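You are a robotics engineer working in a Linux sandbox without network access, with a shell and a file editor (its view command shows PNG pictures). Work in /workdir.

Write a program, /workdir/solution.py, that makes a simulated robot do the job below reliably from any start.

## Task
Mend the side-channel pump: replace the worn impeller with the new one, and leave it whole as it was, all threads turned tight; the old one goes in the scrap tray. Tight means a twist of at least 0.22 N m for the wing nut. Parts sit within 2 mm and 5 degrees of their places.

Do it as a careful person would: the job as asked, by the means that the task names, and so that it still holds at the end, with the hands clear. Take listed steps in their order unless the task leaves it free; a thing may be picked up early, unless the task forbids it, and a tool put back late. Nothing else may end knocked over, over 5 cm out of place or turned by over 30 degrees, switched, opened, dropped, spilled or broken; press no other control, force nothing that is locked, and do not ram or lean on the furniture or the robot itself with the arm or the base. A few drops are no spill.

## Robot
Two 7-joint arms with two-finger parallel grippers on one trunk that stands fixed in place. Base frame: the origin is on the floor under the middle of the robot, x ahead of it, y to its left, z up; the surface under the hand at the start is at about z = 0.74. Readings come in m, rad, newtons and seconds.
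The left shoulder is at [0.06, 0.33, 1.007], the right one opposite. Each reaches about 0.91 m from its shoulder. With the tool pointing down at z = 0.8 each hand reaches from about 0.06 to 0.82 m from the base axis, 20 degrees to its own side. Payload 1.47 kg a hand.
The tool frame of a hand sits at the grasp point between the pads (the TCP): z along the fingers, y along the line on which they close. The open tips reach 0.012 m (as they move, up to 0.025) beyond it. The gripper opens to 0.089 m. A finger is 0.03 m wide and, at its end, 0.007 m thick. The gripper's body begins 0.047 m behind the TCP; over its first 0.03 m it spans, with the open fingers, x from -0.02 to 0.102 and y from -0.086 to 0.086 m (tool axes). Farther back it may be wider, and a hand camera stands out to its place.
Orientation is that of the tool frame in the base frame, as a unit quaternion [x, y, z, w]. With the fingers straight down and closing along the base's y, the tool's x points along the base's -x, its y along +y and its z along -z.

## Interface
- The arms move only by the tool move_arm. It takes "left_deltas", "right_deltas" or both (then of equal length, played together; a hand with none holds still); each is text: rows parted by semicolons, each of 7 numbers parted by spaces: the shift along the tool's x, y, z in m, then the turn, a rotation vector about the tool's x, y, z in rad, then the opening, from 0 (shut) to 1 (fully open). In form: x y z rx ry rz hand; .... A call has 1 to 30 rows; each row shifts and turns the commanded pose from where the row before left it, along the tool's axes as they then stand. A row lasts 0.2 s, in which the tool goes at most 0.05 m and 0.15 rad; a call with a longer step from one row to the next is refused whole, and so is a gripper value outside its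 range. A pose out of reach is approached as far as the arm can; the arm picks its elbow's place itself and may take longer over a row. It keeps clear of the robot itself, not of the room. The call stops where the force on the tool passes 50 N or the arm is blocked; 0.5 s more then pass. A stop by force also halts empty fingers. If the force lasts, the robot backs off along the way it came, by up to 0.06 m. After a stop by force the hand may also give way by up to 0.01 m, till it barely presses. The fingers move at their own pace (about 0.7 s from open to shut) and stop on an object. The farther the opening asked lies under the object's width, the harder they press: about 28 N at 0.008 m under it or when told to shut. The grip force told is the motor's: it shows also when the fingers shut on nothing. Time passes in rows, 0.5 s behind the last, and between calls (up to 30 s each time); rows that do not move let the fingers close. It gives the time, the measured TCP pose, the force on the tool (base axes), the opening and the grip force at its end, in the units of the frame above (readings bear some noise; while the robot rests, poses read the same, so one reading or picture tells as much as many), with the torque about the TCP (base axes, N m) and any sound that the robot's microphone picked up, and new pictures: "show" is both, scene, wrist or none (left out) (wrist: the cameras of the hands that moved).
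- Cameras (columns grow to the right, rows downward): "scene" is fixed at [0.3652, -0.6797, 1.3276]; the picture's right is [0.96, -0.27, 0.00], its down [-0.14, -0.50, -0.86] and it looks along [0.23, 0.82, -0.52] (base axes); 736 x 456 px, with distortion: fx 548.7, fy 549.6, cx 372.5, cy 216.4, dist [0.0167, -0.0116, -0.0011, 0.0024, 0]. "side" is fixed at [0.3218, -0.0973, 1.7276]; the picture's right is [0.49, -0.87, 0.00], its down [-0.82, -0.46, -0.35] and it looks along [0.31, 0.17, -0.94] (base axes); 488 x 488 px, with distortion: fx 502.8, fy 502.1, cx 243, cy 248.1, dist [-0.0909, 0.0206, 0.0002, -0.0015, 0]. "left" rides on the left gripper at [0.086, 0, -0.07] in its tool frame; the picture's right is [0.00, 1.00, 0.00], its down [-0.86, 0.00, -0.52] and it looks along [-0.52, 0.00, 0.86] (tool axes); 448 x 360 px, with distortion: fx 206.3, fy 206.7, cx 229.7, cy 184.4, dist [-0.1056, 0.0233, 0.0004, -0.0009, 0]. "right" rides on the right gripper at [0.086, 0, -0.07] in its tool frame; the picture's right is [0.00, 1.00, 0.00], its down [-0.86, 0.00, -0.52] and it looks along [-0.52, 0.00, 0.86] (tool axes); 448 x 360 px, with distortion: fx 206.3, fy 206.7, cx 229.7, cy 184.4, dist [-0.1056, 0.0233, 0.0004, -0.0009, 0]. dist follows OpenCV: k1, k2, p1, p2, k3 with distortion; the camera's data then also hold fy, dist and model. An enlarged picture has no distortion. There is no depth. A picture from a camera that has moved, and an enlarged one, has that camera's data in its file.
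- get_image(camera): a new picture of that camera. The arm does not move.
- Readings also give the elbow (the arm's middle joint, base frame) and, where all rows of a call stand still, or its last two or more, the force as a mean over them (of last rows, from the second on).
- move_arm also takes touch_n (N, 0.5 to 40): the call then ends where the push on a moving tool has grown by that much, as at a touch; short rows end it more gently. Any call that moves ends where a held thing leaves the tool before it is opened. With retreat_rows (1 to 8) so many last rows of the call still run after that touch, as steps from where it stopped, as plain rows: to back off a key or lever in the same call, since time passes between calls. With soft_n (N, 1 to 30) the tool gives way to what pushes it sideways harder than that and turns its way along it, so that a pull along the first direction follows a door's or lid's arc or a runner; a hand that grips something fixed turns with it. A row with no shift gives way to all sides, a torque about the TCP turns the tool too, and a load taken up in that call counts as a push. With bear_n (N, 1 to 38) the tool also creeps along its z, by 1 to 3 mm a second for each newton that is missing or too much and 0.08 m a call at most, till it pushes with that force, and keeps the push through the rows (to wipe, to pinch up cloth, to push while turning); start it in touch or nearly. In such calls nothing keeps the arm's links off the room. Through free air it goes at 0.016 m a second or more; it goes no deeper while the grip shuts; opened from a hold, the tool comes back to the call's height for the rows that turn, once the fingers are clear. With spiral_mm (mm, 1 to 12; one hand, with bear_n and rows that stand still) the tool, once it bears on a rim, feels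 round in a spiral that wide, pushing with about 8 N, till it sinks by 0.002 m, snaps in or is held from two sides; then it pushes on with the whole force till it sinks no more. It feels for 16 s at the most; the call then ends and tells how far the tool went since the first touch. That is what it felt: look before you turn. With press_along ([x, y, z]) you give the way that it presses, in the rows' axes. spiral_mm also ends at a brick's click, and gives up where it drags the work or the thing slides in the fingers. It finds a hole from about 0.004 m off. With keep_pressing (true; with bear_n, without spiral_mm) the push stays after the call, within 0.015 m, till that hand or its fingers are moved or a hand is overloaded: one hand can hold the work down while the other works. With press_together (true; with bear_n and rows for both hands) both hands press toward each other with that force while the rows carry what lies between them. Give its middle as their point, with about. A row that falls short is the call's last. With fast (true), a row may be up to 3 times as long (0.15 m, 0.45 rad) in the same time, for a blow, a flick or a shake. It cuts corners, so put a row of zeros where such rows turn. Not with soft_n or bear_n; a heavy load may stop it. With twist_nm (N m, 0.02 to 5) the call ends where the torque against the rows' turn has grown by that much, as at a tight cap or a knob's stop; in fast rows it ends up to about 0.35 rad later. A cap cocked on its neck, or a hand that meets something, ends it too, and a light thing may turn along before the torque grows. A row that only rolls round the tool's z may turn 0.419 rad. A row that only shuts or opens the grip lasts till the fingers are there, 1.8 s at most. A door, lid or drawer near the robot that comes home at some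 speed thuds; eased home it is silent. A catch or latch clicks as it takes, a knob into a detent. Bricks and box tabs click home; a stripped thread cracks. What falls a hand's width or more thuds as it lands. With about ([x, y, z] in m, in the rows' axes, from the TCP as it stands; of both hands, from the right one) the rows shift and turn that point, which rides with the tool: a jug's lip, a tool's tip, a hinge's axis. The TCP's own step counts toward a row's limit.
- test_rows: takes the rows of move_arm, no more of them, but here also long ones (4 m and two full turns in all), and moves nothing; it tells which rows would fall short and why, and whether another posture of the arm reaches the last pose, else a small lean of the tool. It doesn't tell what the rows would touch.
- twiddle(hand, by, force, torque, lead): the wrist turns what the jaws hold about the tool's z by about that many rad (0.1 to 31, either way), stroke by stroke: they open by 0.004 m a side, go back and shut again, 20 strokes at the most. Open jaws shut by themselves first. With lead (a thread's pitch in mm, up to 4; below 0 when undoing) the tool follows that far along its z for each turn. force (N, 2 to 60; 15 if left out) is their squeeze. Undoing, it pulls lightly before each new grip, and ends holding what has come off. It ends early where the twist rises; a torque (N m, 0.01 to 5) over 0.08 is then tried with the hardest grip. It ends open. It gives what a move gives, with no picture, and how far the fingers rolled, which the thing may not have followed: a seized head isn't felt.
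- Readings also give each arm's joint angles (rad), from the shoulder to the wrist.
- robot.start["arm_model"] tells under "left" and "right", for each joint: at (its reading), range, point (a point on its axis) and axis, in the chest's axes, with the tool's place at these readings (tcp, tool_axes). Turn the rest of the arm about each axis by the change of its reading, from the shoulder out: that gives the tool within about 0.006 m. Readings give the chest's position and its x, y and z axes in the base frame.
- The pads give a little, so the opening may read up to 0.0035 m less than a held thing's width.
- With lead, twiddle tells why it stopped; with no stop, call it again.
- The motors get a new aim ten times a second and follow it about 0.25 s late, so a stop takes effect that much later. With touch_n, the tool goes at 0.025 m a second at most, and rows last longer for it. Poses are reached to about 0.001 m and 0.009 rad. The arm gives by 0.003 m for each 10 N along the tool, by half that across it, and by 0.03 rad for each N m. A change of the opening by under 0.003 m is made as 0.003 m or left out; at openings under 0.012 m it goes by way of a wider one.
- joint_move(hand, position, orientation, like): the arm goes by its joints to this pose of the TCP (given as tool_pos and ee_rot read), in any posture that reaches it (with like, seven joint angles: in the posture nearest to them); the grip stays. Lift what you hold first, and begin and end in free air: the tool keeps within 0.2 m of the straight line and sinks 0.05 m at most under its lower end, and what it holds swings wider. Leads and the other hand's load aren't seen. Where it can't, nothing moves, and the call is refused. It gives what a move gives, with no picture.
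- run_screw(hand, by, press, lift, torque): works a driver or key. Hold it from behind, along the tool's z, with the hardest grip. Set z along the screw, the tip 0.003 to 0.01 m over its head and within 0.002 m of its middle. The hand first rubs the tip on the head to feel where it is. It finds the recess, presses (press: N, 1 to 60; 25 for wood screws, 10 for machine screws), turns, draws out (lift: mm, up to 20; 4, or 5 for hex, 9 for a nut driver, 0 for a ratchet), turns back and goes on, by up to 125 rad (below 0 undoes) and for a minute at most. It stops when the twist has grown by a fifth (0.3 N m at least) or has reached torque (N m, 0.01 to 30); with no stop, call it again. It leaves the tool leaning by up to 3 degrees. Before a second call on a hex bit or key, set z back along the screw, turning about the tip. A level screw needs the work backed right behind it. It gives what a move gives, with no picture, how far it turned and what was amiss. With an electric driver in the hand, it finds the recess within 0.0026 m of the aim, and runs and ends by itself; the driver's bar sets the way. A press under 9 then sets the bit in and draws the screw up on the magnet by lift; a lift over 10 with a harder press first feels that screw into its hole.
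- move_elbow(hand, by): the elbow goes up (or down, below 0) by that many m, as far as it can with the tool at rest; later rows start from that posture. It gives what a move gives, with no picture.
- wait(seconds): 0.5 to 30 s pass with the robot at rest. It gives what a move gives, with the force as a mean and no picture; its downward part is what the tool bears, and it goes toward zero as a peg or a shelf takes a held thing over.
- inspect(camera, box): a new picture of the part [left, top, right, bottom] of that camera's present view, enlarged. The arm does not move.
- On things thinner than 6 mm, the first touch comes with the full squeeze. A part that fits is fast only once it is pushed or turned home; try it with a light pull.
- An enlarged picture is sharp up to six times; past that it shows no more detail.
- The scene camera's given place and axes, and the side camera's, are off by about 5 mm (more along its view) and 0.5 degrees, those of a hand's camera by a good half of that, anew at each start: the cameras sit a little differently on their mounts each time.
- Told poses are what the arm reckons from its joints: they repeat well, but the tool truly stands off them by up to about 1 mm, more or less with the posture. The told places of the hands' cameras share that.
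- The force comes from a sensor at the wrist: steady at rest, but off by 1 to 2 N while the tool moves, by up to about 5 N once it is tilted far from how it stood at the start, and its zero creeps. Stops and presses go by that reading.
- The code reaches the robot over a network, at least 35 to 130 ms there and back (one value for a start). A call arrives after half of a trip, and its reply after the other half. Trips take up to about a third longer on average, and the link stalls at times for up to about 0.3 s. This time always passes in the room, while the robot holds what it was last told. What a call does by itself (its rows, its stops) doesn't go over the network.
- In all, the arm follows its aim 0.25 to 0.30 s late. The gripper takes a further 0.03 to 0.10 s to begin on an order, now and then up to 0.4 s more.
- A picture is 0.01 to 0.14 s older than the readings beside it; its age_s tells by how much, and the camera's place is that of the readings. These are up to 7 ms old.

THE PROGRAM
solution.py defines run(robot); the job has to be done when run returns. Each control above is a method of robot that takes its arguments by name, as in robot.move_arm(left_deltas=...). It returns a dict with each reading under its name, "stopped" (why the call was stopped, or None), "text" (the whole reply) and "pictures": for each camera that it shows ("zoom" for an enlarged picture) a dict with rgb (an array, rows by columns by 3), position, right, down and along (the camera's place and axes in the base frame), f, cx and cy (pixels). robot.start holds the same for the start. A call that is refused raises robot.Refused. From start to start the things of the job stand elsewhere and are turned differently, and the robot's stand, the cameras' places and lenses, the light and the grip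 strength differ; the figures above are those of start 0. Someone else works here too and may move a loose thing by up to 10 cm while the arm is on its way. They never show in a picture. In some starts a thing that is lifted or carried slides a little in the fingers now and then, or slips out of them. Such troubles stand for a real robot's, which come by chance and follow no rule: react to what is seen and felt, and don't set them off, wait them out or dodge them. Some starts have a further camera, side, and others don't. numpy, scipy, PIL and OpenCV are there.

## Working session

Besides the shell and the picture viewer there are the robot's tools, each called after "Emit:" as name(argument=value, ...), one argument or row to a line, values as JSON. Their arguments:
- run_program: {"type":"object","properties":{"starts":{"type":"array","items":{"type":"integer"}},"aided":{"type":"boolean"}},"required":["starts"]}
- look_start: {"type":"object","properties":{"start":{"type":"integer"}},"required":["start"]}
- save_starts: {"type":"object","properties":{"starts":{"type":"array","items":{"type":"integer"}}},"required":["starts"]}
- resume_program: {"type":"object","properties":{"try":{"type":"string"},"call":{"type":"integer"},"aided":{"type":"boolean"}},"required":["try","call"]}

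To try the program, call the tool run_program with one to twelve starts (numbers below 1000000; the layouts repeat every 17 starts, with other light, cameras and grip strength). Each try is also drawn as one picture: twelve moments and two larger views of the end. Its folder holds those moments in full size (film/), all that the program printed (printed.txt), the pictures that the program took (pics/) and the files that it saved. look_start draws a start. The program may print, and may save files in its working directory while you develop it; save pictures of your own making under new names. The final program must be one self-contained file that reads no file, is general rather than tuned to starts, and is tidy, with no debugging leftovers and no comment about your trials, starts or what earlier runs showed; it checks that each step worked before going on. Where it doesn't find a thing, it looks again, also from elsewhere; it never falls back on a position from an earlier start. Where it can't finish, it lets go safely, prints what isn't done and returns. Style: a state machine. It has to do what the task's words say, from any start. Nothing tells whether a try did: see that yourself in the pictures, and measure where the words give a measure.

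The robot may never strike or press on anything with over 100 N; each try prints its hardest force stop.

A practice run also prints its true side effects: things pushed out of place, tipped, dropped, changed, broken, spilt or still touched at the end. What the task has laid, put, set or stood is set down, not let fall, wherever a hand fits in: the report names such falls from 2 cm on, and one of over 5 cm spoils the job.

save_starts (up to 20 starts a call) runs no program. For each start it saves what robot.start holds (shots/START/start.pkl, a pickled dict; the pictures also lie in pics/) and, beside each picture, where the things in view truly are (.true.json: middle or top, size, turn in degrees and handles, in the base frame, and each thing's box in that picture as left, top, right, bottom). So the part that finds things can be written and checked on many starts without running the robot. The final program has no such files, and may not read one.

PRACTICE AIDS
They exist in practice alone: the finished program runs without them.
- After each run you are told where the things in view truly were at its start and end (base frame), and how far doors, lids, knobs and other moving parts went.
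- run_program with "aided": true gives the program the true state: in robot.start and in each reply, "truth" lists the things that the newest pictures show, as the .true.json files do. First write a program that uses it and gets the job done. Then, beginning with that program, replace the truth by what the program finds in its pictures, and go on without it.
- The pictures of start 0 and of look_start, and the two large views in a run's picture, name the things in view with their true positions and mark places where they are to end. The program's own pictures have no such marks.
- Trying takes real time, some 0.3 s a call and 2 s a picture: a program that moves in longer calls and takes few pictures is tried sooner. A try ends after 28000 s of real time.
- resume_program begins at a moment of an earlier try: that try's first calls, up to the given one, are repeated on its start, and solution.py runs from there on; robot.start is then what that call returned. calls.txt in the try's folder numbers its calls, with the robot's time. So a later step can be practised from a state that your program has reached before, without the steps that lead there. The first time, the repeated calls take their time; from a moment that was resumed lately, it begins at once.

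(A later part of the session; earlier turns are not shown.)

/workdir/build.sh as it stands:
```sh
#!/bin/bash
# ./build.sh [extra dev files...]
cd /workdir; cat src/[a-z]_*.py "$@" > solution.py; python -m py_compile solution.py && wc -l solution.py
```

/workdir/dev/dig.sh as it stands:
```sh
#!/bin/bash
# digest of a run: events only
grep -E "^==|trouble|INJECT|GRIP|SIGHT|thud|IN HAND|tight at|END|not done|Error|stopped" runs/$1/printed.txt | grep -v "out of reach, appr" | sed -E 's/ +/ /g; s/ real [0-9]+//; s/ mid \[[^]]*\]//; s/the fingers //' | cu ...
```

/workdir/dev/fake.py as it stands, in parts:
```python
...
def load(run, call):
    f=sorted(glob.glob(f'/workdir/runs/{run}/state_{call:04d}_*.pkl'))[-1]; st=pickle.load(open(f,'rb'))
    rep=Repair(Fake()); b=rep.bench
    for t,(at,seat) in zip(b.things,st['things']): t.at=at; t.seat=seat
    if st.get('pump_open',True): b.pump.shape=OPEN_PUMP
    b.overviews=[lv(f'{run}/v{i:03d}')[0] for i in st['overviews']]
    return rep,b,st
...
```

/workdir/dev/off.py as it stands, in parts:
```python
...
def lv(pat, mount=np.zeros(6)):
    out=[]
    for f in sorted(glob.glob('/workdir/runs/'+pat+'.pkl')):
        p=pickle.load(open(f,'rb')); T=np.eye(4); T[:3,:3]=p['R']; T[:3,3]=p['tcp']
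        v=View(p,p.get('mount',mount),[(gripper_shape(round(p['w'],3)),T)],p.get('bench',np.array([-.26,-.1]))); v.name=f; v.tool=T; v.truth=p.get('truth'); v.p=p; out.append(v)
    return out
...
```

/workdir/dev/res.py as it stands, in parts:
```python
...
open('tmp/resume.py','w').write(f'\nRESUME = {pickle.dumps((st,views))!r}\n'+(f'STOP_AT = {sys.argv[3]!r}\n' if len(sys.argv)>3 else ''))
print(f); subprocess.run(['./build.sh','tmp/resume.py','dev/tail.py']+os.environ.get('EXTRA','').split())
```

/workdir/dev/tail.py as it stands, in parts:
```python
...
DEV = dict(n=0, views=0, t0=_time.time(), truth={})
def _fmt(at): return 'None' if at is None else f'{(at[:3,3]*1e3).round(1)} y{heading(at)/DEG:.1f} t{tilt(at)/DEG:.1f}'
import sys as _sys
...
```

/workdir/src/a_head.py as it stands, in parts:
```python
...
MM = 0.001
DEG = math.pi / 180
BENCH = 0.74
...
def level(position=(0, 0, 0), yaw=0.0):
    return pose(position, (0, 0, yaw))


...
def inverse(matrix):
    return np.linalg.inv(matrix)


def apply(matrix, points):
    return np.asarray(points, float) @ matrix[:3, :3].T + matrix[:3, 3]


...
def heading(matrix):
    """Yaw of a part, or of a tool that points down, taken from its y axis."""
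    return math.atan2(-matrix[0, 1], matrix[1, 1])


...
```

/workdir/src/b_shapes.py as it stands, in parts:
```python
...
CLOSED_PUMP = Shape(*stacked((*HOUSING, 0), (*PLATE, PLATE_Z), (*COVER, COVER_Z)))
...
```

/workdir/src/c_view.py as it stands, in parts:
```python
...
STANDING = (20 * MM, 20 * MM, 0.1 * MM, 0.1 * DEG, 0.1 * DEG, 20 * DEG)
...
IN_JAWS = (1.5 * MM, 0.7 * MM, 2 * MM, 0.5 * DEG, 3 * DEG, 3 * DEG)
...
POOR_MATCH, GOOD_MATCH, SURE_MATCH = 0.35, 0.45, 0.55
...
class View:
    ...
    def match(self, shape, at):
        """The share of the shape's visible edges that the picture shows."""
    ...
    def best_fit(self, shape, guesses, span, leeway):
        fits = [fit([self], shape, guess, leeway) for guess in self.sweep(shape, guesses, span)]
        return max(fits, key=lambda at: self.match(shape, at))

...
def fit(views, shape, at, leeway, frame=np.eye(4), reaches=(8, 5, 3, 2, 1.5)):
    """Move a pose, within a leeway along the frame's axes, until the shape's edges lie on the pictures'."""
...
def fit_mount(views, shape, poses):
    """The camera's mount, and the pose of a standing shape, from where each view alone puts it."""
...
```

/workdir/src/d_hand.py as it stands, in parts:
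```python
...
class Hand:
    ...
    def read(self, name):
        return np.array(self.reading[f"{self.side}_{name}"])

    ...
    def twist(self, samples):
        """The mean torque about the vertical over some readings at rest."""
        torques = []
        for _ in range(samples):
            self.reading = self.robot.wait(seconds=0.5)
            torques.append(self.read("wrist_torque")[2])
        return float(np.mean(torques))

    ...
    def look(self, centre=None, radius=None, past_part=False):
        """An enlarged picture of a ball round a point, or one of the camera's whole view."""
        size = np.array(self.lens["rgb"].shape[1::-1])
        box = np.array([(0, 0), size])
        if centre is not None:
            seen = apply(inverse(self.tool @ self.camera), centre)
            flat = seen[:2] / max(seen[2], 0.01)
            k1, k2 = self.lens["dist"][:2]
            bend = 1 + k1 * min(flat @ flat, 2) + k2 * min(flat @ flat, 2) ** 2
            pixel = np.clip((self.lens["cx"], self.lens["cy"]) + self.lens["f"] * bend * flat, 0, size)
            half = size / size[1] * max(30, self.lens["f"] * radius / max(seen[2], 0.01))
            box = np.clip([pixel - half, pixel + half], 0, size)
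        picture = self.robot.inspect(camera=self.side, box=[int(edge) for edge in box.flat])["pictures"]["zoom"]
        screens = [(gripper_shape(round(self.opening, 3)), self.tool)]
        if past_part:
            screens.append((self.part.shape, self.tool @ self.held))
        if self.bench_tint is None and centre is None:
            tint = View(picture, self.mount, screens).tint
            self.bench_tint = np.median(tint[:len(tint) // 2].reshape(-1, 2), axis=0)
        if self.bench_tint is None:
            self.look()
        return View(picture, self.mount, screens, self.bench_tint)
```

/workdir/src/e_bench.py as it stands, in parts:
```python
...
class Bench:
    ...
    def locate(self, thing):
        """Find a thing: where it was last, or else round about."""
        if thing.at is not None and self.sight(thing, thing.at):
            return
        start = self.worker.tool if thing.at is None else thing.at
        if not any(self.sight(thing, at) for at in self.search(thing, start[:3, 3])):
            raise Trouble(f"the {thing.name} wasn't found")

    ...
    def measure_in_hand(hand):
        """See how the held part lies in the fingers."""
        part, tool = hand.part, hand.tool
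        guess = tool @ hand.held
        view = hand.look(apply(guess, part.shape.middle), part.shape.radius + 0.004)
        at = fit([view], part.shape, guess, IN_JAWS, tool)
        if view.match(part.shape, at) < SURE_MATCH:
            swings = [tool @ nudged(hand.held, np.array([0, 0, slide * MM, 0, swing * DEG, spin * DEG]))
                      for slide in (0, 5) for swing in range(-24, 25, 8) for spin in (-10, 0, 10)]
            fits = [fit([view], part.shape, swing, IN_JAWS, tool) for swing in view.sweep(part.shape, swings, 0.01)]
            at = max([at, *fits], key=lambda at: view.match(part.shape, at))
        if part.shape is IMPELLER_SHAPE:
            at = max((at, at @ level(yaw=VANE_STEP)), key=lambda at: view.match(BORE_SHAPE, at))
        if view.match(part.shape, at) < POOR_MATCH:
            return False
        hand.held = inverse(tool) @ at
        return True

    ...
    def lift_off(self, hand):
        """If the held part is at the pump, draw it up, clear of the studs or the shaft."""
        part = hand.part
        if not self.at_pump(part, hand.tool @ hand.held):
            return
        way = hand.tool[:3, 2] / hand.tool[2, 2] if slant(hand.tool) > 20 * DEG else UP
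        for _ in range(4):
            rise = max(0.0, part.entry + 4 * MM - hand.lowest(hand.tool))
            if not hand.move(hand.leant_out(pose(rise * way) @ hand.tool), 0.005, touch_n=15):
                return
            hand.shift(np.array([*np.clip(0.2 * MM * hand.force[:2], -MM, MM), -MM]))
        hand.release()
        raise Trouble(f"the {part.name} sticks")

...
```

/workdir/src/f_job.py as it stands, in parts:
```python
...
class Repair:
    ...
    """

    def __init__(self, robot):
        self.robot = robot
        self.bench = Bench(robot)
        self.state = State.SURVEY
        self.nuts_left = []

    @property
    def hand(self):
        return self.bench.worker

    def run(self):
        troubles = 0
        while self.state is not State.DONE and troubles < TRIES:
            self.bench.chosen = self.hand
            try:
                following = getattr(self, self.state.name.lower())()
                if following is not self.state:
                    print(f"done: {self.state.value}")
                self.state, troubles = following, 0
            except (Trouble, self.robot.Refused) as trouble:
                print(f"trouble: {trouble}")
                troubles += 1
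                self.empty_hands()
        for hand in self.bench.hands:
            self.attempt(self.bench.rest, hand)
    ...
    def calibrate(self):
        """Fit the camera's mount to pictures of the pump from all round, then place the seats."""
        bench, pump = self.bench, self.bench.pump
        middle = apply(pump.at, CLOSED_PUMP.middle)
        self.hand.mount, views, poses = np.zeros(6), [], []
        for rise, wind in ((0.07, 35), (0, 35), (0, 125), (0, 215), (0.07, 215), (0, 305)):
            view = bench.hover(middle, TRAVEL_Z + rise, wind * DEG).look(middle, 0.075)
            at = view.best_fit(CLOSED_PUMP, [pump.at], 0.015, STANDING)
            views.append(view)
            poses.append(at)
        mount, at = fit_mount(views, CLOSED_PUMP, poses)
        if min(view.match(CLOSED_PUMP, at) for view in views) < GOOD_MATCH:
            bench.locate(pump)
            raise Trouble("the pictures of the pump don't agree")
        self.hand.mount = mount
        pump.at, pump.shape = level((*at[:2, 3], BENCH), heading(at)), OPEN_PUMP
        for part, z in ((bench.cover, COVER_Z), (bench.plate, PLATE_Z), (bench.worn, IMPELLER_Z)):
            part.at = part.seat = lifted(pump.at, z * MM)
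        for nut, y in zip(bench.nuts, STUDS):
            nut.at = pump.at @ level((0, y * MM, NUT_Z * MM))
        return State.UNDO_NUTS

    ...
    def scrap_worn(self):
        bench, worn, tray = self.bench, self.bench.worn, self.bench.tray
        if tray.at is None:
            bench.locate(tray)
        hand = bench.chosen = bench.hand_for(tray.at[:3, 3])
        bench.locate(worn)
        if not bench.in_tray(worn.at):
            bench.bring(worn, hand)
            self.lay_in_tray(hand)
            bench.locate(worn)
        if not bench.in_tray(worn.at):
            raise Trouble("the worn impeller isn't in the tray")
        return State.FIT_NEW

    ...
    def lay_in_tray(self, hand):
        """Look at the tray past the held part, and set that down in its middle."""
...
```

View /workdir/runs/021_start177/film.png

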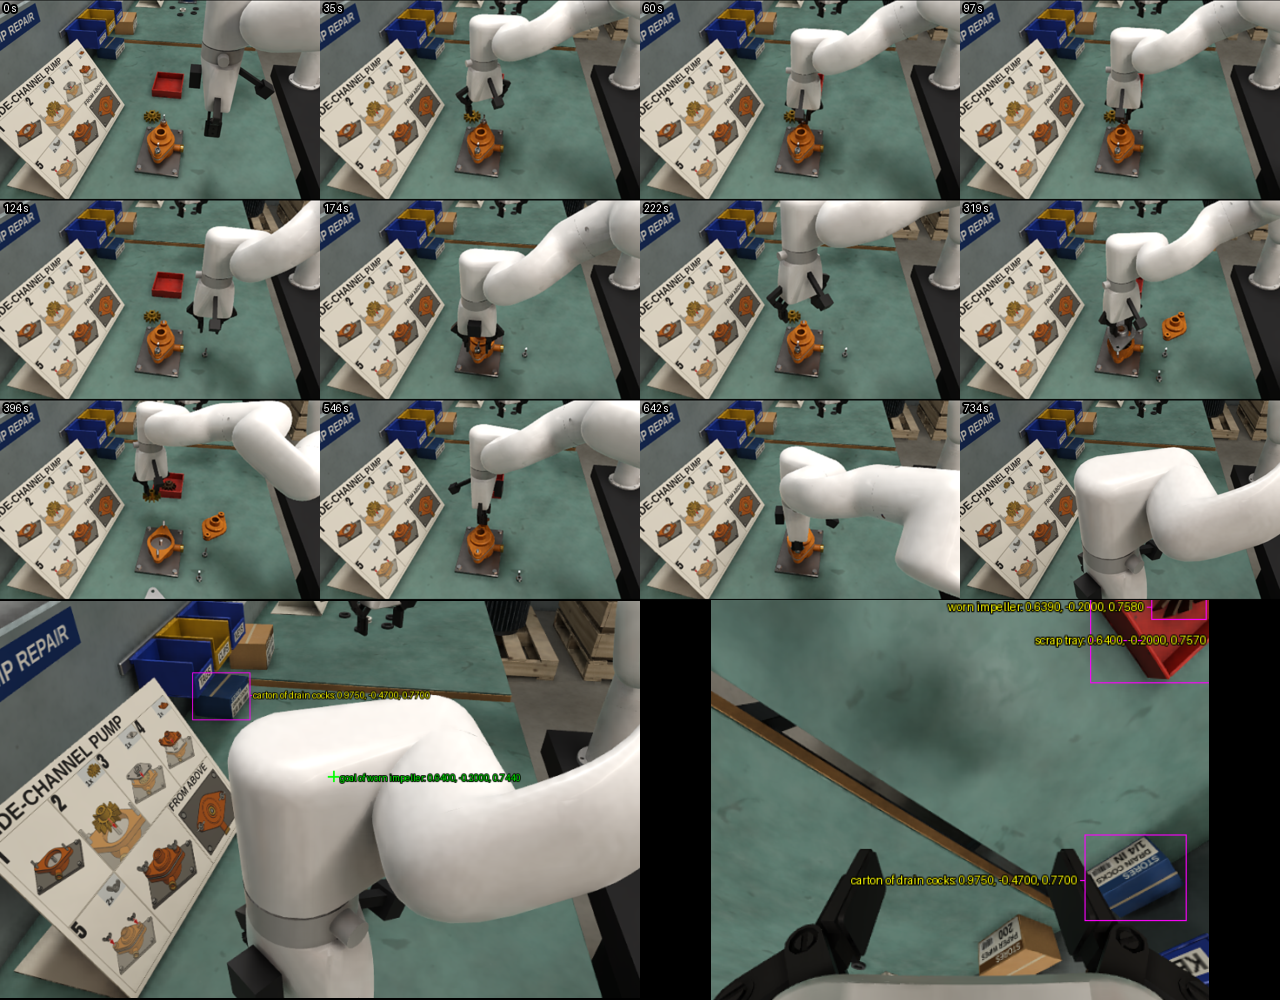

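```bash
cd /workdir && sed -n 1,/MOUNT/p runs/021_start175/printed.txt | grep -E "==|view|match|SIGHT|trouble|MOUNT|recog" | cut -c1-170
```

```text
== survey call 0 t=None real 0
   view 1 #4 left overlook<survey j[ 0.24  0.27  0.21  1.7  -0.07  1.18 -2.49]
   view 2 #5 left spots<survey j[ 0.24  0.27  0.21  1.7  -0.07  1.18 -2.49]
     recog v2 pump [617.3 148.2 740. ] y-0.4 t0.0 = 0.58 (m 0.58)
   view 3 #6 left spots<survey j[ 0.24  0.27  0.21  1.7  -0.07  1.18 -2.49]
     recog v3 new impeller [644.9 -32.9 740. ] y45.8 t0.0 = 0.59 (m 0.59)
   view 4 #7 left spots<survey j[ 0.24  0.27  0.21  1.7  -0.07  1.18 -2.49]
     recog v4 scrap tray [ 639.3 -197.1  740. ] y0.4 t0.0 = 0.60 (m 0.60)
   view 5 #9 left overlook<survey j[ 0.43  0.29  0.38  1.68 -0.11  1.19 -2.46]
   view 6 #11 left overlook<survey j[ 0.03 -0.23  0.    2.28  0.    1.1  -2.52]
   view 7 #13 left close_views<sight j[ 0.19  0.39  0.15  1.59 -0.06  1.16 -2.5 ]
     recog v7 pump [618.7 148.5 736.3] y0.7 t0.3 = 0.65 (m 0.65)
   SIGHT pump True [618.  148.6 740. ] y0.8 t0.1 mid [613.6 148.5 783.5] low 739.9 [([0.62, 0.15, 0.808], -90.0, 0)]
== calibrate call 13 t=15.5 real 27
   view 8 #15 left calibrate<run j[ 0.19  0.4   0.15  1.58 -0.06  1.17 -2.48]
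   view 9 #17 left calibrate<run j[ 0.19  0.47  0.15  1.68 -0.08  1.   -2.48]
   view 10 #20 left calibrate<run j[ 0.42  0.47 -0.12  1.69  0.07  0.99 -1.  ]
   view 11 #23 left calibrate<run j[ 0.61  0.49 -0.36  1.68  0.19  1.01  0.49]
   view 12 #25 left calibrate<run j[ 0.62  0.41 -0.37  1.59  0.15  1.17  0.52]
   view 13 #28 left calibrate<run j[ 0.8   0.53 -0.59  1.68  0.34  1.04  1.97]
     match v8 CLOSED_PUMP [621.1 150.7 739.9] y0.6 t0.1 = 0.60
     match v9 CLOSED_PUMP [621.1 150.7 739.9] y0.6 t0.1 = 0.64
     match v10 CLOSED_PUMP [621.1 150.7 739.9] y0.6 t0.1 = 0.64
     match v11 CLOSED_PUMP [621.1 150.7 739.9] y0.6 t0.1 = 0.65
     match v12 CLOSED_PUMP [621.1 150.7 739.9] y0.6 t0.1 = 0.64
     match v13 CLOSED_PUMP [621.1 150.7 739.9] y0.6 t0.1 = 0.42
   view 14 #30 left close_views<sight j[ 0.86  0.47 -0.68  1.59  0.31  1.18  2.33]
     recog v14 pump [618.1 151.9 736.3] y0.2 t0.3 = 0.64 (m 0.64)
   SIGHT pump True [617.6 152.6 740. ] y0.7 t0.0 mid [613.3 152.6 783.5] low 739.9 [([0.62, 0.15, 0.808], -90.0, 0)]
trouble: the pictures of the pump don't agree
== calibrate call 30 t=32.6 real 58
   view 15 #33 left calibrate<run j[ 0.24  0.39  0.08  1.59 -0.03  1.16 -2.51]
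   view 16 #35 left calibrate<run j[ 0.27  0.46  0.04  1.7  -0.03  0.99 -2.51]
   view 17 #38 left calibrate<run j[ 0.45  0.46 -0.17  1.7   0.09  0.99 -1.02]
   view 18 #41 left calibrate<run j[ 0.69  0.49 -0.45  1.7   0.24  1.01  0.45]
   view 19 #43 left calibrate<run j[ 0.68  0.43 -0.46  1.58  0.2   1.18  0.48]
   view 20 #46 left calibrate<run j[ 0.87  0.56 -0.68  1.68  0.4   1.05  1.93]
     match v15 CLOSED_PUMP [621.1 150.5 739.9] y0.5 t0.1 = 0.63
     match v16 CLOSED_PUMP [621.1 150.5 739.9] y0.5 t0.1 = 0.63
     match v17 CLOSED_PUMP [621.1 150.5 739.9] y0.5 t0.1 = 0.69
     match v18 CLOSED_PUMP [621.1 150.5 739.9] y0.5 t0.1 = 0.69
     match v19 CLOSED_PUMP [621.1 150.5 739.9] y0.5 t0.1 = 0.66
     match v20 CLOSED_PUMP [621.1 150.5 739.9] y0.5 t0.1 = 0.44
   view 21 #48 left close_views<sight j[ 0.95  0.52 -0.81  1.58  0.39  1.21  2.29]
     recog v21 pump [617.8 151.8 735.6] y0.2 t0.3 = 0.65 (m 0.65)
   SIGHT pump True [617. 153. 740.] y0.9 t0.0 mid [612.7 152.9 783.5] low 739.9 [([0.62, 0.15, 0.808], -90.0, 0)]
trouble: the pictures of the pump don't agree
== calibrate call 48 t=52.2 real 93
   view 22 #51 left calibrate<run j[ 0.32  0.39 -0.02  1.59  0.01  1.17 -2.54]
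   view 23 #53 left calibrate<run j[ 0.31  0.45 -0.01  1.7   0.01  0.98 -2.54]
   view 24 #56 left calibrate<run j[ 0.54  0.47 -0.27  1.7   0.14  0.99 -1.05]
   view 25 #59 left calibrate<run j[ 0.76  0.51 -0.54  1.7   0.3   1.02  0.41]
   view 26 #61 left calibrate<run j[ 0.76  0.44 -0.55  1.58  0.24  1.19  0.46]
   view 27 #64 left calibrate<run j[ 0.95  0.6  -0.79  1.68  0.47  1.07  1.88]
     match v22 CLOSED_PUMP [621.2 150.5 739.9] y0.3 t0.0 = 0.65
     match v23 CLOSED_PUMP [621.2 150.5 739.9] y0.3 t0.0 = 0.63
     match v24 CLOSED_PUMP [621.2 150.5 739.9] y0.3 t0.0 = 0.64
     match v25 CLOSED_PUMP [621.2 150.5 739.9] y0.3 t0.0 = 0.71
     match v26 CLOSED_PUMP [621.2 150.5 739.9] y0.3 t0.0 = 0.65
     match v27 CLOSED_PUMP [621.2 150.5 739.9] y0.3 t0.0 = 0.65
   MOUNT [ 1.4   3.27 -2.4  -2.37  0.78 -0.11] [621.2 150.5 740. ] y0.3 t0.0
```

```bash
cd /workdir && for s in 170 173 176 177 178 183 184 186; do echo "--- $s"; sed -n '/== calibrate/,/MOUNT/p' runs/021_start$s/printed.txt | grep -E "match" | awk '{printf "%s ", $NF}'; grep MOUNT runs/021_start$s/printed.txt; done; cat tmp/v2.py; cat dev/fake.py
```

```text
--- 170
0.62 0.61 0.61 0.61 0.61 0.46    MOUNT [ 1.63 -2.16 -1.99  1.47 -4.33 -5.54] [620.1 150.9 740. ] y0.0 t0.0
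--- 173
0.57 0.58 0.65 0.67 0.66 0.61    MOUNT [-0.42 -0.16 -3.44 -0.13  1.51 -3.94] [620.5 149.9 740. ] y0.3 t0.0
--- 176
0.63 0.65 0.67 0.68 0.66 0.64    MOUNT [-0.2   1.06 -0.8  -5.79 -4.64 -0.88] [670.4 150.6 740. ] y-0.2 t0.0
--- 177
0.63 0.56 0.55 0.69 0.70 0.58    MOUNT [-2.53  1.19 -5.1   4.43 -6.34  1.76] [618.8 150.7 740. ] y-0.1 t0.0
--- 178
0.65 0.68 0.68 0.50 0.71 0.68    MOUNT [-2.24 -1.48 -6.97 -3.39  1.47  2.6 ] [619.6 149.5 740. ] y0.1 t0.0
--- 183
0.63 0.59 0.60 0.71 0.63 0.57    MOUNT [ 0.76  3.76  6.72  0.32  3.89 -7.66] [618.6 249.9 740. ] y0.4 t0.0
--- 184
0.66 0.60 0.68 0.70 0.72 0.50    MOUNT [-1.44  0.95  3.77 -4.09  1.04 -3.58] [720.8 202.3 740. ] y0.2 t0.0
--- 186
0.67 0.68 0.75 0.71 0.72 0.58    MOUNT [ 1.26  1.37 -2.83 -1.29  1.79  0.07] [619.9  51.1 740. ] y0.1 t0.0
exec(open('/workdir/dev/off.py').read())
ims=[draw(lv(a)[0],[],gain=1.3) for a in sys.argv[2:]]
sheet([cv2.resize(i,(560,450)) for i in ims],int(sys.argv[1]))
import os
os.environ['SRC']='a_head b_shapes c_view d_hand e_bench f_job'
exec(open('/workdir/dev/off.py').read())
class Fake:
    Refused=ValueError
    def __init__(s): s.start=pickle.load(open('/workdir/shots/0/start.pkl','rb'))
def load(run, call):
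    f=sorted(glob.glob(f'/workdir/runs/{run}/state_{call:04d}_*.pkl'))[-1]; st=pickle.load(open(f,'rb'))
    rep=Repair(Fake()); b=rep.bench
    for t,(at,seat) in zip(b.things,st['things']): t.at=at; t.seat=seat
    if st.get('pump_open',True): b.pump.shape=OPEN_PUMP
    b.overviews=[lv(f'{run}/v{i:03d}')[0] for i in st['overviews']]
    return rep,b,st
def show(b,hand,part,r):
    g,play=r; t=part.at@g.tool; h=inverse(g.tool)
    print(f'GRIP {part.name} w{g.width*1e3:.1f} det {g.detour:.1f} pitch {math.atan2(h[0,2], -h[2,2])/DEG:.0f} ax_y {h[1,2]:.2f} play {play*1e3:.0f} slant {slant(t)/DEG:.0f} wind {hand.wind(t)/DEG:.0f} gap {b.gaps(t, g.width+play, part).min()*1e3:.1f} shut {b.gaps(t, g.width, part).min()*1e3:.1f} low {gripper_shape(round(g.width,3)).lowest(t)*1e3:.1f}', (t[:3,3]-apply(part.at,part.shape.middle))*1e3)
```

```bash
cd /workdir && cat dev/off.py && cat > tmp/t3.py <<'EOF'
exec(open('/workdir/dev/off.py').read())
def go(run, ids):
    views=[lv(f'{run}/v{i:03d}')[0] for i in ids]
    line=[l for l in open(f'runs/{run}/printed.txt') if 'SIGHT pump' in l][0]
    import re
    x,y=map(float,re.findall(r'\[\s*([\d.]+)\s+([-\d.]+)',line)[0])
    p0=level((x*MM,y*MM,BENCH))
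    poses=[v.best_fit(CLOSED_PUMP,[p0],0.015,STANDING) for v in views]
    mount,at=fit_mount(views,CLOSED_PUMP,poses)
    print(run, (mount*1e3).round(1), (at[:3,3]*1e3).round(1))
    for i,v in zip(ids,views):
        a=fit([v],CLOSED_PUMP,at,STANDING)
        print('  ',i,'%.2f %.2f'%(v.match(CLOSED_PUMP,at),v.match(CLOSED_PUMP,a)),((a-at)[:3,3]*1e3).round(2),'%.2f'%((heading(a)-heading(at))/DEG), pickle.load(open(f'runs/{run}/v{i:03d}.pkl','rb')).get('age_s'))
go('021_start175',range(8,14)); go('021_start175',range(15,21)); go('021_start175',range(22,28)); go('021_start170',range(8,14));go('021_start178',range(8,14))
EOF
python tmp/t3.py; sed -n '/== calibrate/,/trouble/p' runs/021_start175/printed.txt | head -32 | cut -c1-170
```

```text
import pickle, glob, sys, time, os
os.environ['OMP_NUM_THREADS']='1'
src=''.join(open(f'/workdir/src/{n}.py').read() for n in (os.environ.get('SRC') or 'a_head b_shapes c_view').split())
exec(src)
np.set_printoptions(precision=2, suppress=True, linewidth=160)
def lv(pat, mount=np.zeros(6)):
    out=[]
    for f in sorted(glob.glob('/workdir/runs/'+pat+'.pkl')):
        p=pickle.load(open(f,'rb')); T=np.eye(4); T[:3,:3]=p['R']; T[:3,3]=p['tcp']
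        v=View(p,p.get('mount',mount),[(gripper_shape(round(p['w'],3)),T)],p.get('bench',np.array([-.26,-.1]))); v.name=f; v.tool=T; v.truth=p.get('truth'); v.p=p; out.append(v)
    return out
def draw(v, items, s=1, gain=1.0):
    im=cv2.resize(np.clip(v.rgb[...,::-1]*gain,0,255).astype(np.uint8),None,fx=s,fy=s,interpolation=cv2.INTER_CUBIC)
    for shape,at in items:
        _,px,_=v.outline(shape,at)
        for u in px:
            a,b=int(round((u[0]+.5)*s-.5)),int(round((u[1]+.5)*s-.5)); im[b:b+2,a:a+2]=(255,0,255)
    return im
def sheet(ims, cols, path='/workdir/tmp/m.png'):
    h=max(i.shape[0] for i in ims); w=max(i.shape[1] for i in ims); W=np.zeros((h*((len(ims)+cols-1)//cols),w*cols,3),np.uint8)
    for k,i in enumerate(ims): W[(k//cols)*h:(k//cols)*h+i.shape[0],(k%cols)*w:(k%cols)*w+i.shape[1]]=i
    cv2.imwrite(path,W)
def fmt(at): return f'{at[:3,3]*1e3} yaw {heading(at)/DEG:.1f} tilt {tilt(at)/DEG:.1f}'
021_start175 [ 1.4  3.4 -2.3 -2.4  1.1 -2.7] [621.1 150.6 740. ]
   8 0.60 0.65 [ 0.2  -0.01 -0.02] 0.01 0.067
   9 0.64 0.65 [-0.13 -0.02  0.03] 0.02 0.072
   10 0.64 0.65 [ 0.06  0.11 -0.04] -0.09 0.068
   11 0.66 0.68 [-0.1   0.15 -0.06] -0.05 0.072
   12 0.64 0.68 [ 0.14 -0.33  0.08] -0.03 0.077
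   13 0.42 0.64 [-0.92  0.35 -0.13] -0.00 0.082
021_start175 [ 2.   4.1 -1.7 -0.5 -1.5 -2. ] [620.8 150.5 739.9]
   15 0.47 0.63 [ 0.8   0.27 -0.03] 0.15 0.092
   16 0.43 0.64 [0.82 0.27 0.03] 0.14 0.085
   17 0.59 0.68 [ 0.13  0.56 -0.1 ] 0.04 0.064
   18 0.65 0.70 [-0.12 -0.05 -0.05] 0.01 0.081
   19 0.60 0.70 [-0.14 -0.4  -0.04] 0.06 0.093
   20 0.57 0.59 [-0.12  0.1  -0.13] 0.18 0.065
021_start175 [ 1.4  3.2 -2.4 -2.9  1.1 -0.9] [621.2 150.5 739.9]
   22 0.65 0.65 [-0.1  -0.04  0.01] 0.00 0.078
   23 0.64 0.65 [-0.08  0.08  0.03] 0.07 0.087
   24 0.65 0.71 [ 0.3   0.18 -0.03] 0.01 0.067
   25 0.71 0.71 [ 0.03 -0.01  0.  ] -0.09 0.069
   26 0.63 0.70 [-0.25 -0.25  0.01] 0.01 0.088
   27 0.65 0.65 [ 0.02 -0.02 -0.05] -0.05 0.068
021_start170 [ 1.6 -2.2 -2.   1.4 -4.2 -5.4] [620.1 150.9 739.9]
   8 0.62 0.63 [-0.06 -0.12 -0.02] -0.02 0.127
   9 0.61 0.63 [ 0.12 -0.18  0.02] 0.07 0.1
   10 0.61 0.69 [0.04 0.44 0.05] -0.08 0.113
   11 0.61 0.64 [0.22 0.17 0.04] 0.03 0.102
   12 0.60 0.67 [-0.08 -0.33 -0.  ] -0.03 0.128
   13 0.46 0.61 [-0.38  0.7  -0.11] 0.04 0.11
021_start178 [-2.3 -1.5 -7.1 -3.7  1.5  3.3] [619.6 149.5 740. ]
   8 0.65 0.67 [ 0.01  0.1  -0.01] -0.03 0.109
   9 0.69 0.69 [-0.06 -0.06  0.03] -0.01 0.082
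   10 0.68 0.70 [ 0.07 -0.09 -0.06] -0.06 0.088
   11 0.52 0.69 [-0.21 -0.69 -0.01] -0.10 0.083
   12 0.71 0.72 [-0.01  0.09 -0.04] -0.03 0.1
   13 0.69 0.70 [-0.08 -0.08 -0.  ] -0.09 0.097
== calibrate call 13 t=15.5 real 27
    #14 18.7 l travel<hover n1 p[614.5 147.7 946.5] u35.4 l0.1 F[0. 0. 0.] Tz0.0 w88.9 e12 j[0.2 0.4 0.2] 
   view 8 #15 left calibrate<run j[ 0.19  0.4   0.15  1.58 -0.06  1.17 -2.48]
    #16 20.0 l travel<hover n2 p[613.6 149.1 877.4] u34.8 l0.3 F[ 0.  -0.1  0.4] Tz0.0 w88.9 e15 j[0.2 0.5 0.2] 
   view 9 #17 left calibrate<run j[ 0.19  0.47  0.15  1.68 -0.08  1.   -2.48]
    #18 21.7 l travel<hover n4 p[613.7 149.3 877.6] u125.3 l0.2 F[-0.2  0.5  0. ] Tz-0.01 w88.9 e13 j[ 0.4  0.5 -0.1] 
    #19 22.5 l travel<hover n1 p[613.6 148.6 876.4] u124.8 l0.1 F[0.  0.  0.2] Tz0.0 w88.9 e12 j[ 0.4  0.5 -0.1] 
   view 10 #20 left calibrate<run j[ 0.42  0.47 -0.12  1.69  0.07  0.99 -1.  ]
    #21 24.3 l travel<hover n4 p[613.3 148.6 876.9] u214.7 l0.2 F[0.  0.  0.2] Tz-0.01 w88.9 e35 j[ 0.6  0.5 -0.4] 
    #22 25.1 l travel<hover n1 p[613.8 148.2 877.3] u215.0 l0.3 F[-0.1 -0.1  0.3] Tz-0.01 w88.9 e36 j[ 0.6  0.5 -0.4] 
   view 11 #23 left calibrate<run j[ 0.61  0.49 -0.36  1.68  0.19  1.01  0.49]
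    #24 26.4 l travel<hover n2 p[613.1 149.2 946.6] u215.1 l0.3 F[-0.4  0.2  0.1] Tz0.0 w88.9 e30 j[ 0.6  0.4 -0.4] 
   view 12 #25 left calibrate<run j[ 0.62  0.41 -0.37  1.59  0.15  1.17  0.52]
    #26 28.3 l travel<hover n4 p[613.6 148.  946.1] u305.3 l0.2 F[-0.2  0.  -0.1] Tz-0.01 w88.9 e55 j[ 0.8  0.5 -0.6] 
    #27 29.3 l travel<hover n2 p[613.5 149.  878.1] u304.7 l0.1 F[ 0.  -0.3  0.7] Tz0.0 w88.9 e62 j[ 0.8  0.5 -0.6] 
   view 13 #28 left calibrate<run j[ 0.8   0.53 -0.59  1.68  0.34  1.04  1.97]
     match v8 CLOSED_PUMP [621.1 150.7 739.9] y0.6 t0.1 = 0.60
     match v9 CLOSED_PUMP [621.1 150.7 739.9] y0.6 t0.1 = 0.64
     match v10 CLOSED_PUMP [621.1 150.7 739.9] y0.6 t0.1 = 0.64
     match v11 CLOSED_PUMP [621.1 150.7 739.9] y0.6 t0.1 = 0.65
     match v12 CLOSED_PUMP [621.1 150.7 739.9] y0.6 t0.1 = 0.64
     match v13 CLOSED_PUMP [621.1 150.7 739.9] y0.6 t0.1 = 0.42
    #29 32.6 l travel<hover n3 p[612.7 148.9 942.6] u324.8 l0.3 F[ 0.  -0.2 -0.1] Tz0.0 w88.9 e59 j[ 0.9  0.5 -0.7] 
   view 14 #30 left close_views<sight j[ 0.86  0.47 -0.68  1.59  0.31  1.18  2.33]
     recog v14 pump [618.1 151.9 736.3] y0.2 t0.3 = 0.64 (m 0.64)
   SIGHT pump True [617.6 152.6 740. ] y0.7 t0.0 mid [613.3 152.6 783.5] low 739.9 [([0.62, 0.15, 0.808], -90.0, 0)]
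trouble: the pictures of the pump don't agree
== calibrate call 30 t=32.6 real 58
    #31 37.2 l travel<hover n13 p[613.1 149.4 943.4] u35.2 l0.3 F[-0.1 -0.1 -0.1] Tz0.0 w88.9 e7 j[0.2 0.4 0.1] 
    #32 38.0 l travel<hover n1 p[613.8 151.9 946.1] u35.0 l0.3 F[-0.1  0.  -0.1] Tz-0.01 w88.9 e6 j[0.2 0.4 0.1] 
   view 15 #33 left calibrate<run j[ 0.24  0.39  0.08  1.59 -0.03  1.16 -2.51]
    #34 39.4 l travel<hover n2 p[612.6 152.9 877.1] u34.9 l0.4 F[-0.1  0.1 -0.1] Tz0.0 w88.9 e4 j[0.3 0.5 0. ] 
```

```bash
cd /workdir && cat > tmp/t4.py <<'EOF'
exec(open('/workdir/dev/off.py').read())
for run in ('021_start175','021_start170'):
    vs=lv(f'{run}/v0*')
    ref=np.median([ (inverse(v.tool)@v.told)[:3,3] for v in vs],axis=0)
    for v in vs[:30]:
        d=v.told[:3,3]-apply(v.tool,ref)
        print(v.name[-8:],(d*1e3).round(2))
EOF
python tmp/t4.py | awk '{printf "%s | ", $0; if (NR%3==0) print ""}'
```

```text
v001.pkl [0.38 0.33 0.01] | v002.pkl [0.38 0.43 0.01] | v003.pkl [0.38 0.33 0.01] | 
v004.pkl [0.38 0.33 0.01] | v005.pkl [ 0.22 -0.18 -0.02] | v006.pkl [ 0.63 -0.2  -0.14] | 
v007.pkl [ 0.77  0.02 -0.  ] | v008.pkl [0.32 0.34 0.19] | v009.pkl [ 0.65 -0.04  0.24] | 
v010.pkl [ 1.04 -0.14  0.02] | v011.pkl [ 0.92  0.63 -0.26] | v012.pkl [0.91 0.31 0.41] | 
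v013.pkl [ 0.1   0.39 -0.82] | v014.pkl [0.24 0.29 0.58] | v015.pkl [ 0.53 -0.04  0.14] | 
v016.pkl [ 0.15 -0.1   0.03] | v017.pkl [ 0.89  0.08 -0.12] | v018.pkl [1.04 0.45 0.15] | 
v019.pkl [1.08 0.66 0.19] | v020.pkl [-0.04  0.31 -0.68] | v021.pkl [-0.03  0.21 -0.21] | 
v022.pkl [0.53 0.13 0.28] | v023.pkl [0.58 0.22 0.04] | v024.pkl [ 1.37  0.29 -0.15] | 
v025.pkl [0.99 0.33 0.25] | v026.pkl [1.08 0.41 0.19] | v027.pkl [ 0.55  0.35 -0.1 ] | 
v028.pkl [ 0.7   0.33 -0.13] | v029.pkl [ 0.57  0.55 -0.11] | v030.pkl [-0.22  0.34 -0.44] | 
v001.pkl [ 0.42  0.14 -0.06] | v002.pkl [ 0.42  0.14 -0.06] | v003.pkl [ 0.42  0.14 -0.06] | 
v004.pkl [ 0.42  0.14 -0.06] | v005.pkl [ 0.35 -0.07  0.14] | v006.pkl [ 1.05  0.46 -0.16] | 
v007.pkl [ 0.73 -0.06  0.24] | v008.pkl [0.35 0.13 0.15] | v009.pkl [ 0.55 -0.06 -0.03] | 
v010.pkl [0.64 0.74 0.19] | v011.pkl [ 0.64  0.66 -0.07] | v012.pkl [0.22 0.46 0.95] | 
v013.pkl [-0.12  0.82 -0.68] | v014.pkl [0.07 0.29 0.22] | v015.pkl [-0.28  0.72 -0.42] | 
v016.pkl [0.62 0.63 0.19] | v017.pkl [ 0.14  0.14 -0.17] | v018.pkl [0.07 0.18 0.48] | 
v019.pkl [ 0.28 -0.43 -0.28] | v020.pkl [-0.74 -0.46 -0.78] | v021.pkl [-0.74 -0.46 -0.78] | 
v022.pkl [-0.28 -0.55  0.04] | v023.pkl [-0.67 -0.61  0.36] | v024.pkl [-0.52 -0.61  0.4 ] | 
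v025.pkl [-0.07  0.25 -0.16] | v026.pkl [0.41 0.26 0.2 ] | v027.pkl [-0.31  0.57 -0.17] | 
v028.pkl [0.25 0.16 0.11] | v029.pkl [ 0.83 -0.53  0.57] | v030.pkl [ 0.08  0.76 -0.37] | 
```

```bash
cd /workdir && cp -r src tmp/src_ctx7a && python - <<'EOF'
def sub(p, a, b):
    s=open(p).read(); assert s.count(a)==1, (p,a,s.count(a)); open(p,'w').write(s.replace(a,b))
sub('src/d_hand.py','''    @property
    def force(self):
        return self.read("mean force" if f"{self.side}_mean force" in self.reading else "ft_force")
''','''    @property
    def at_rest(self):
        return f"{self.side}_mean force" in self.reading

    @property
    def force(self):
        return self.read("mean force" if self.at_rest else "ft_force")

    def pause(self):
        self.reading = self.robot.wait(seconds=0.5)
''')
sub('src/d_hand.py','''            self.reading = self.robot.wait(seconds=0.5)
            torques''','''            self.pause()
            torques''')
sub('src/d_hand.py','''whole view."""
        size =''','''whole view."""
        if not self.at_rest:
            self.pause()
        size =''')
sub('src/e_bench.py','''        part, tool = hand.part, hand.tool
        guess = tool @ hand.held
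        view = hand.look(apply(guess, part.shape.middle), part.shape.radius + 0.004)
        at = fit([view], part.shape, guess, IN_JAWS, tool)
''','''        part = hand.part
        view = hand.look(apply(hand.tool @ hand.held, part.shape.middle), part.shape.radius + 0.004)
        tool = hand.tool
        at = fit([view], part.shape, tool @ hand.held, IN_JAWS, tool)
''')
sub('src/f_job.py','''        if min(view.match(CLOSED_PUMP, at) for view in views) < GOOD_MATCH:''','''        if np.median([view.match(CLOSED_PUMP, at) for view in views]) < GOOD_MATCH:''')
sub('src/f_job.py','''            self.lay_in_tray(hand)
            bench.locate(worn)
''','''            self.lay_in_tray(hand)
            bench.locate(tray)
            bench.locate(worn)
''')
EOF
grep -n "mean" runs/021_start170/calls.txt | head -3; grep -c . runs/021_start170/calls.txt; grep -E "TRAY|tray" runs/021_start1*/printed.txt | grep -v "done\|lay_in" | cut -c1-150 | head -40
```

```text
358
runs/021_start170/printed.txt:     recog v4 scrap tray [ 639.9 -197.   740. ] y178.9 t0.0 = 0.59 (m 0.59)
runs/021_start173/printed.txt:     recog v4 scrap tray [ 639.6 -197.   740. ] y179.2 t0.0 = 0.60 (m 0.60)
runs/021_start175/printed.txt:     recog v4 scrap tray [ 639.3 -197.1  740. ] y0.4 t0.0 = 0.60 (m 0.60)
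runs/021_start176/printed.txt:     recog v4 scrap tray [ 685.  -195.2  740. ] y1.0 t0.0 = 0.52 (m 0.52)
runs/021_start177/printed.txt:     recog v4 scrap tray [ 639.1 -189.4  740. ] y0.3 t0.1 = 0.60 (m 0.60)
runs/021_start178/printed.txt:     recog v4 scrap tray [ 641.8 -193.6  740. ] y1.0 t0.1 = 0.59 (m 0.59)
runs/021_start183/printed.txt:     recog v4 scrap tray [ 632.8 -104.8  740. ] y0.0 t0.1 = 0.76 (m 0.76)
runs/021_start184/printed.txt:     recog v4 scrap tray [ 737.2 -147.2  740. ] y0.0 t0.0 = 0.59 (m 0.59)
runs/021_start186/printed.txt:     recog v4 scrap tray [ 634.  -158.8  740. ] y89.9 t0.1 = 0.58 (m 0.58)
```

```bash
cd /workdir && python - <<'EOF'
def sub(p, a, b):
    s=open(p).read(); assert s.count(a)==1, (p,a,s.count(a)); open(p,'w').write(s.replace(a,b))
sub('src/f_job.py','''            bench.locate(tray)
            bench.locate(worn)
''','''            bench.locate(worn)
            bench.locate(tray)
''')
sub('dev/tail.py','''def _fmt(at):''','''import builtins as _bi
def print(*a, **k):
    with open('log.txt', 'a') as f: _bi.print(*a, file=f)
    if str(a[0]).startswith(('not done', 'END', 'a wing nut is')): _bi.print(*a)
def _fmt(at):''')
sub('dev/dig.sh','printed.txt','log.txt')
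EOF
cat > tmp/cfg.py <<'EOF'

DROP_P = {'wing nut': 0.09, 'cover': 0.05, 'port plate': 0.05, 'worn impeller': 0.04, 'new impeller': 0.06}
DROP_MOST = 1
DROP_SEED = 7
EOF
./build.sh tmp/cfg.py dev/tail.py; ls runs/021_start170 | head -20
```

```text
1779 solution.py
calls.txt
film
film.png
pics
printed.txt
solution.py
state_0000_survey.pkl
state_0013_calibrate.pkl
state_0028_undo_nuts.pkl
state_0065_undo_nuts.pkl
state_0103_lift_cover.pkl
state_0115_lift_plate.pkl
state_0123_lift_plate.pkl
state_0135_scrap_worn.pkl
state_0157_scrap_worn.pkl
state_0172_fit_new.pkl
state_0189_fit_plate.pkl
state_0204_fit_cover.pkl
state_0222_run_nuts_on.pkl
state_0258_run_nuts_on.pkl
```

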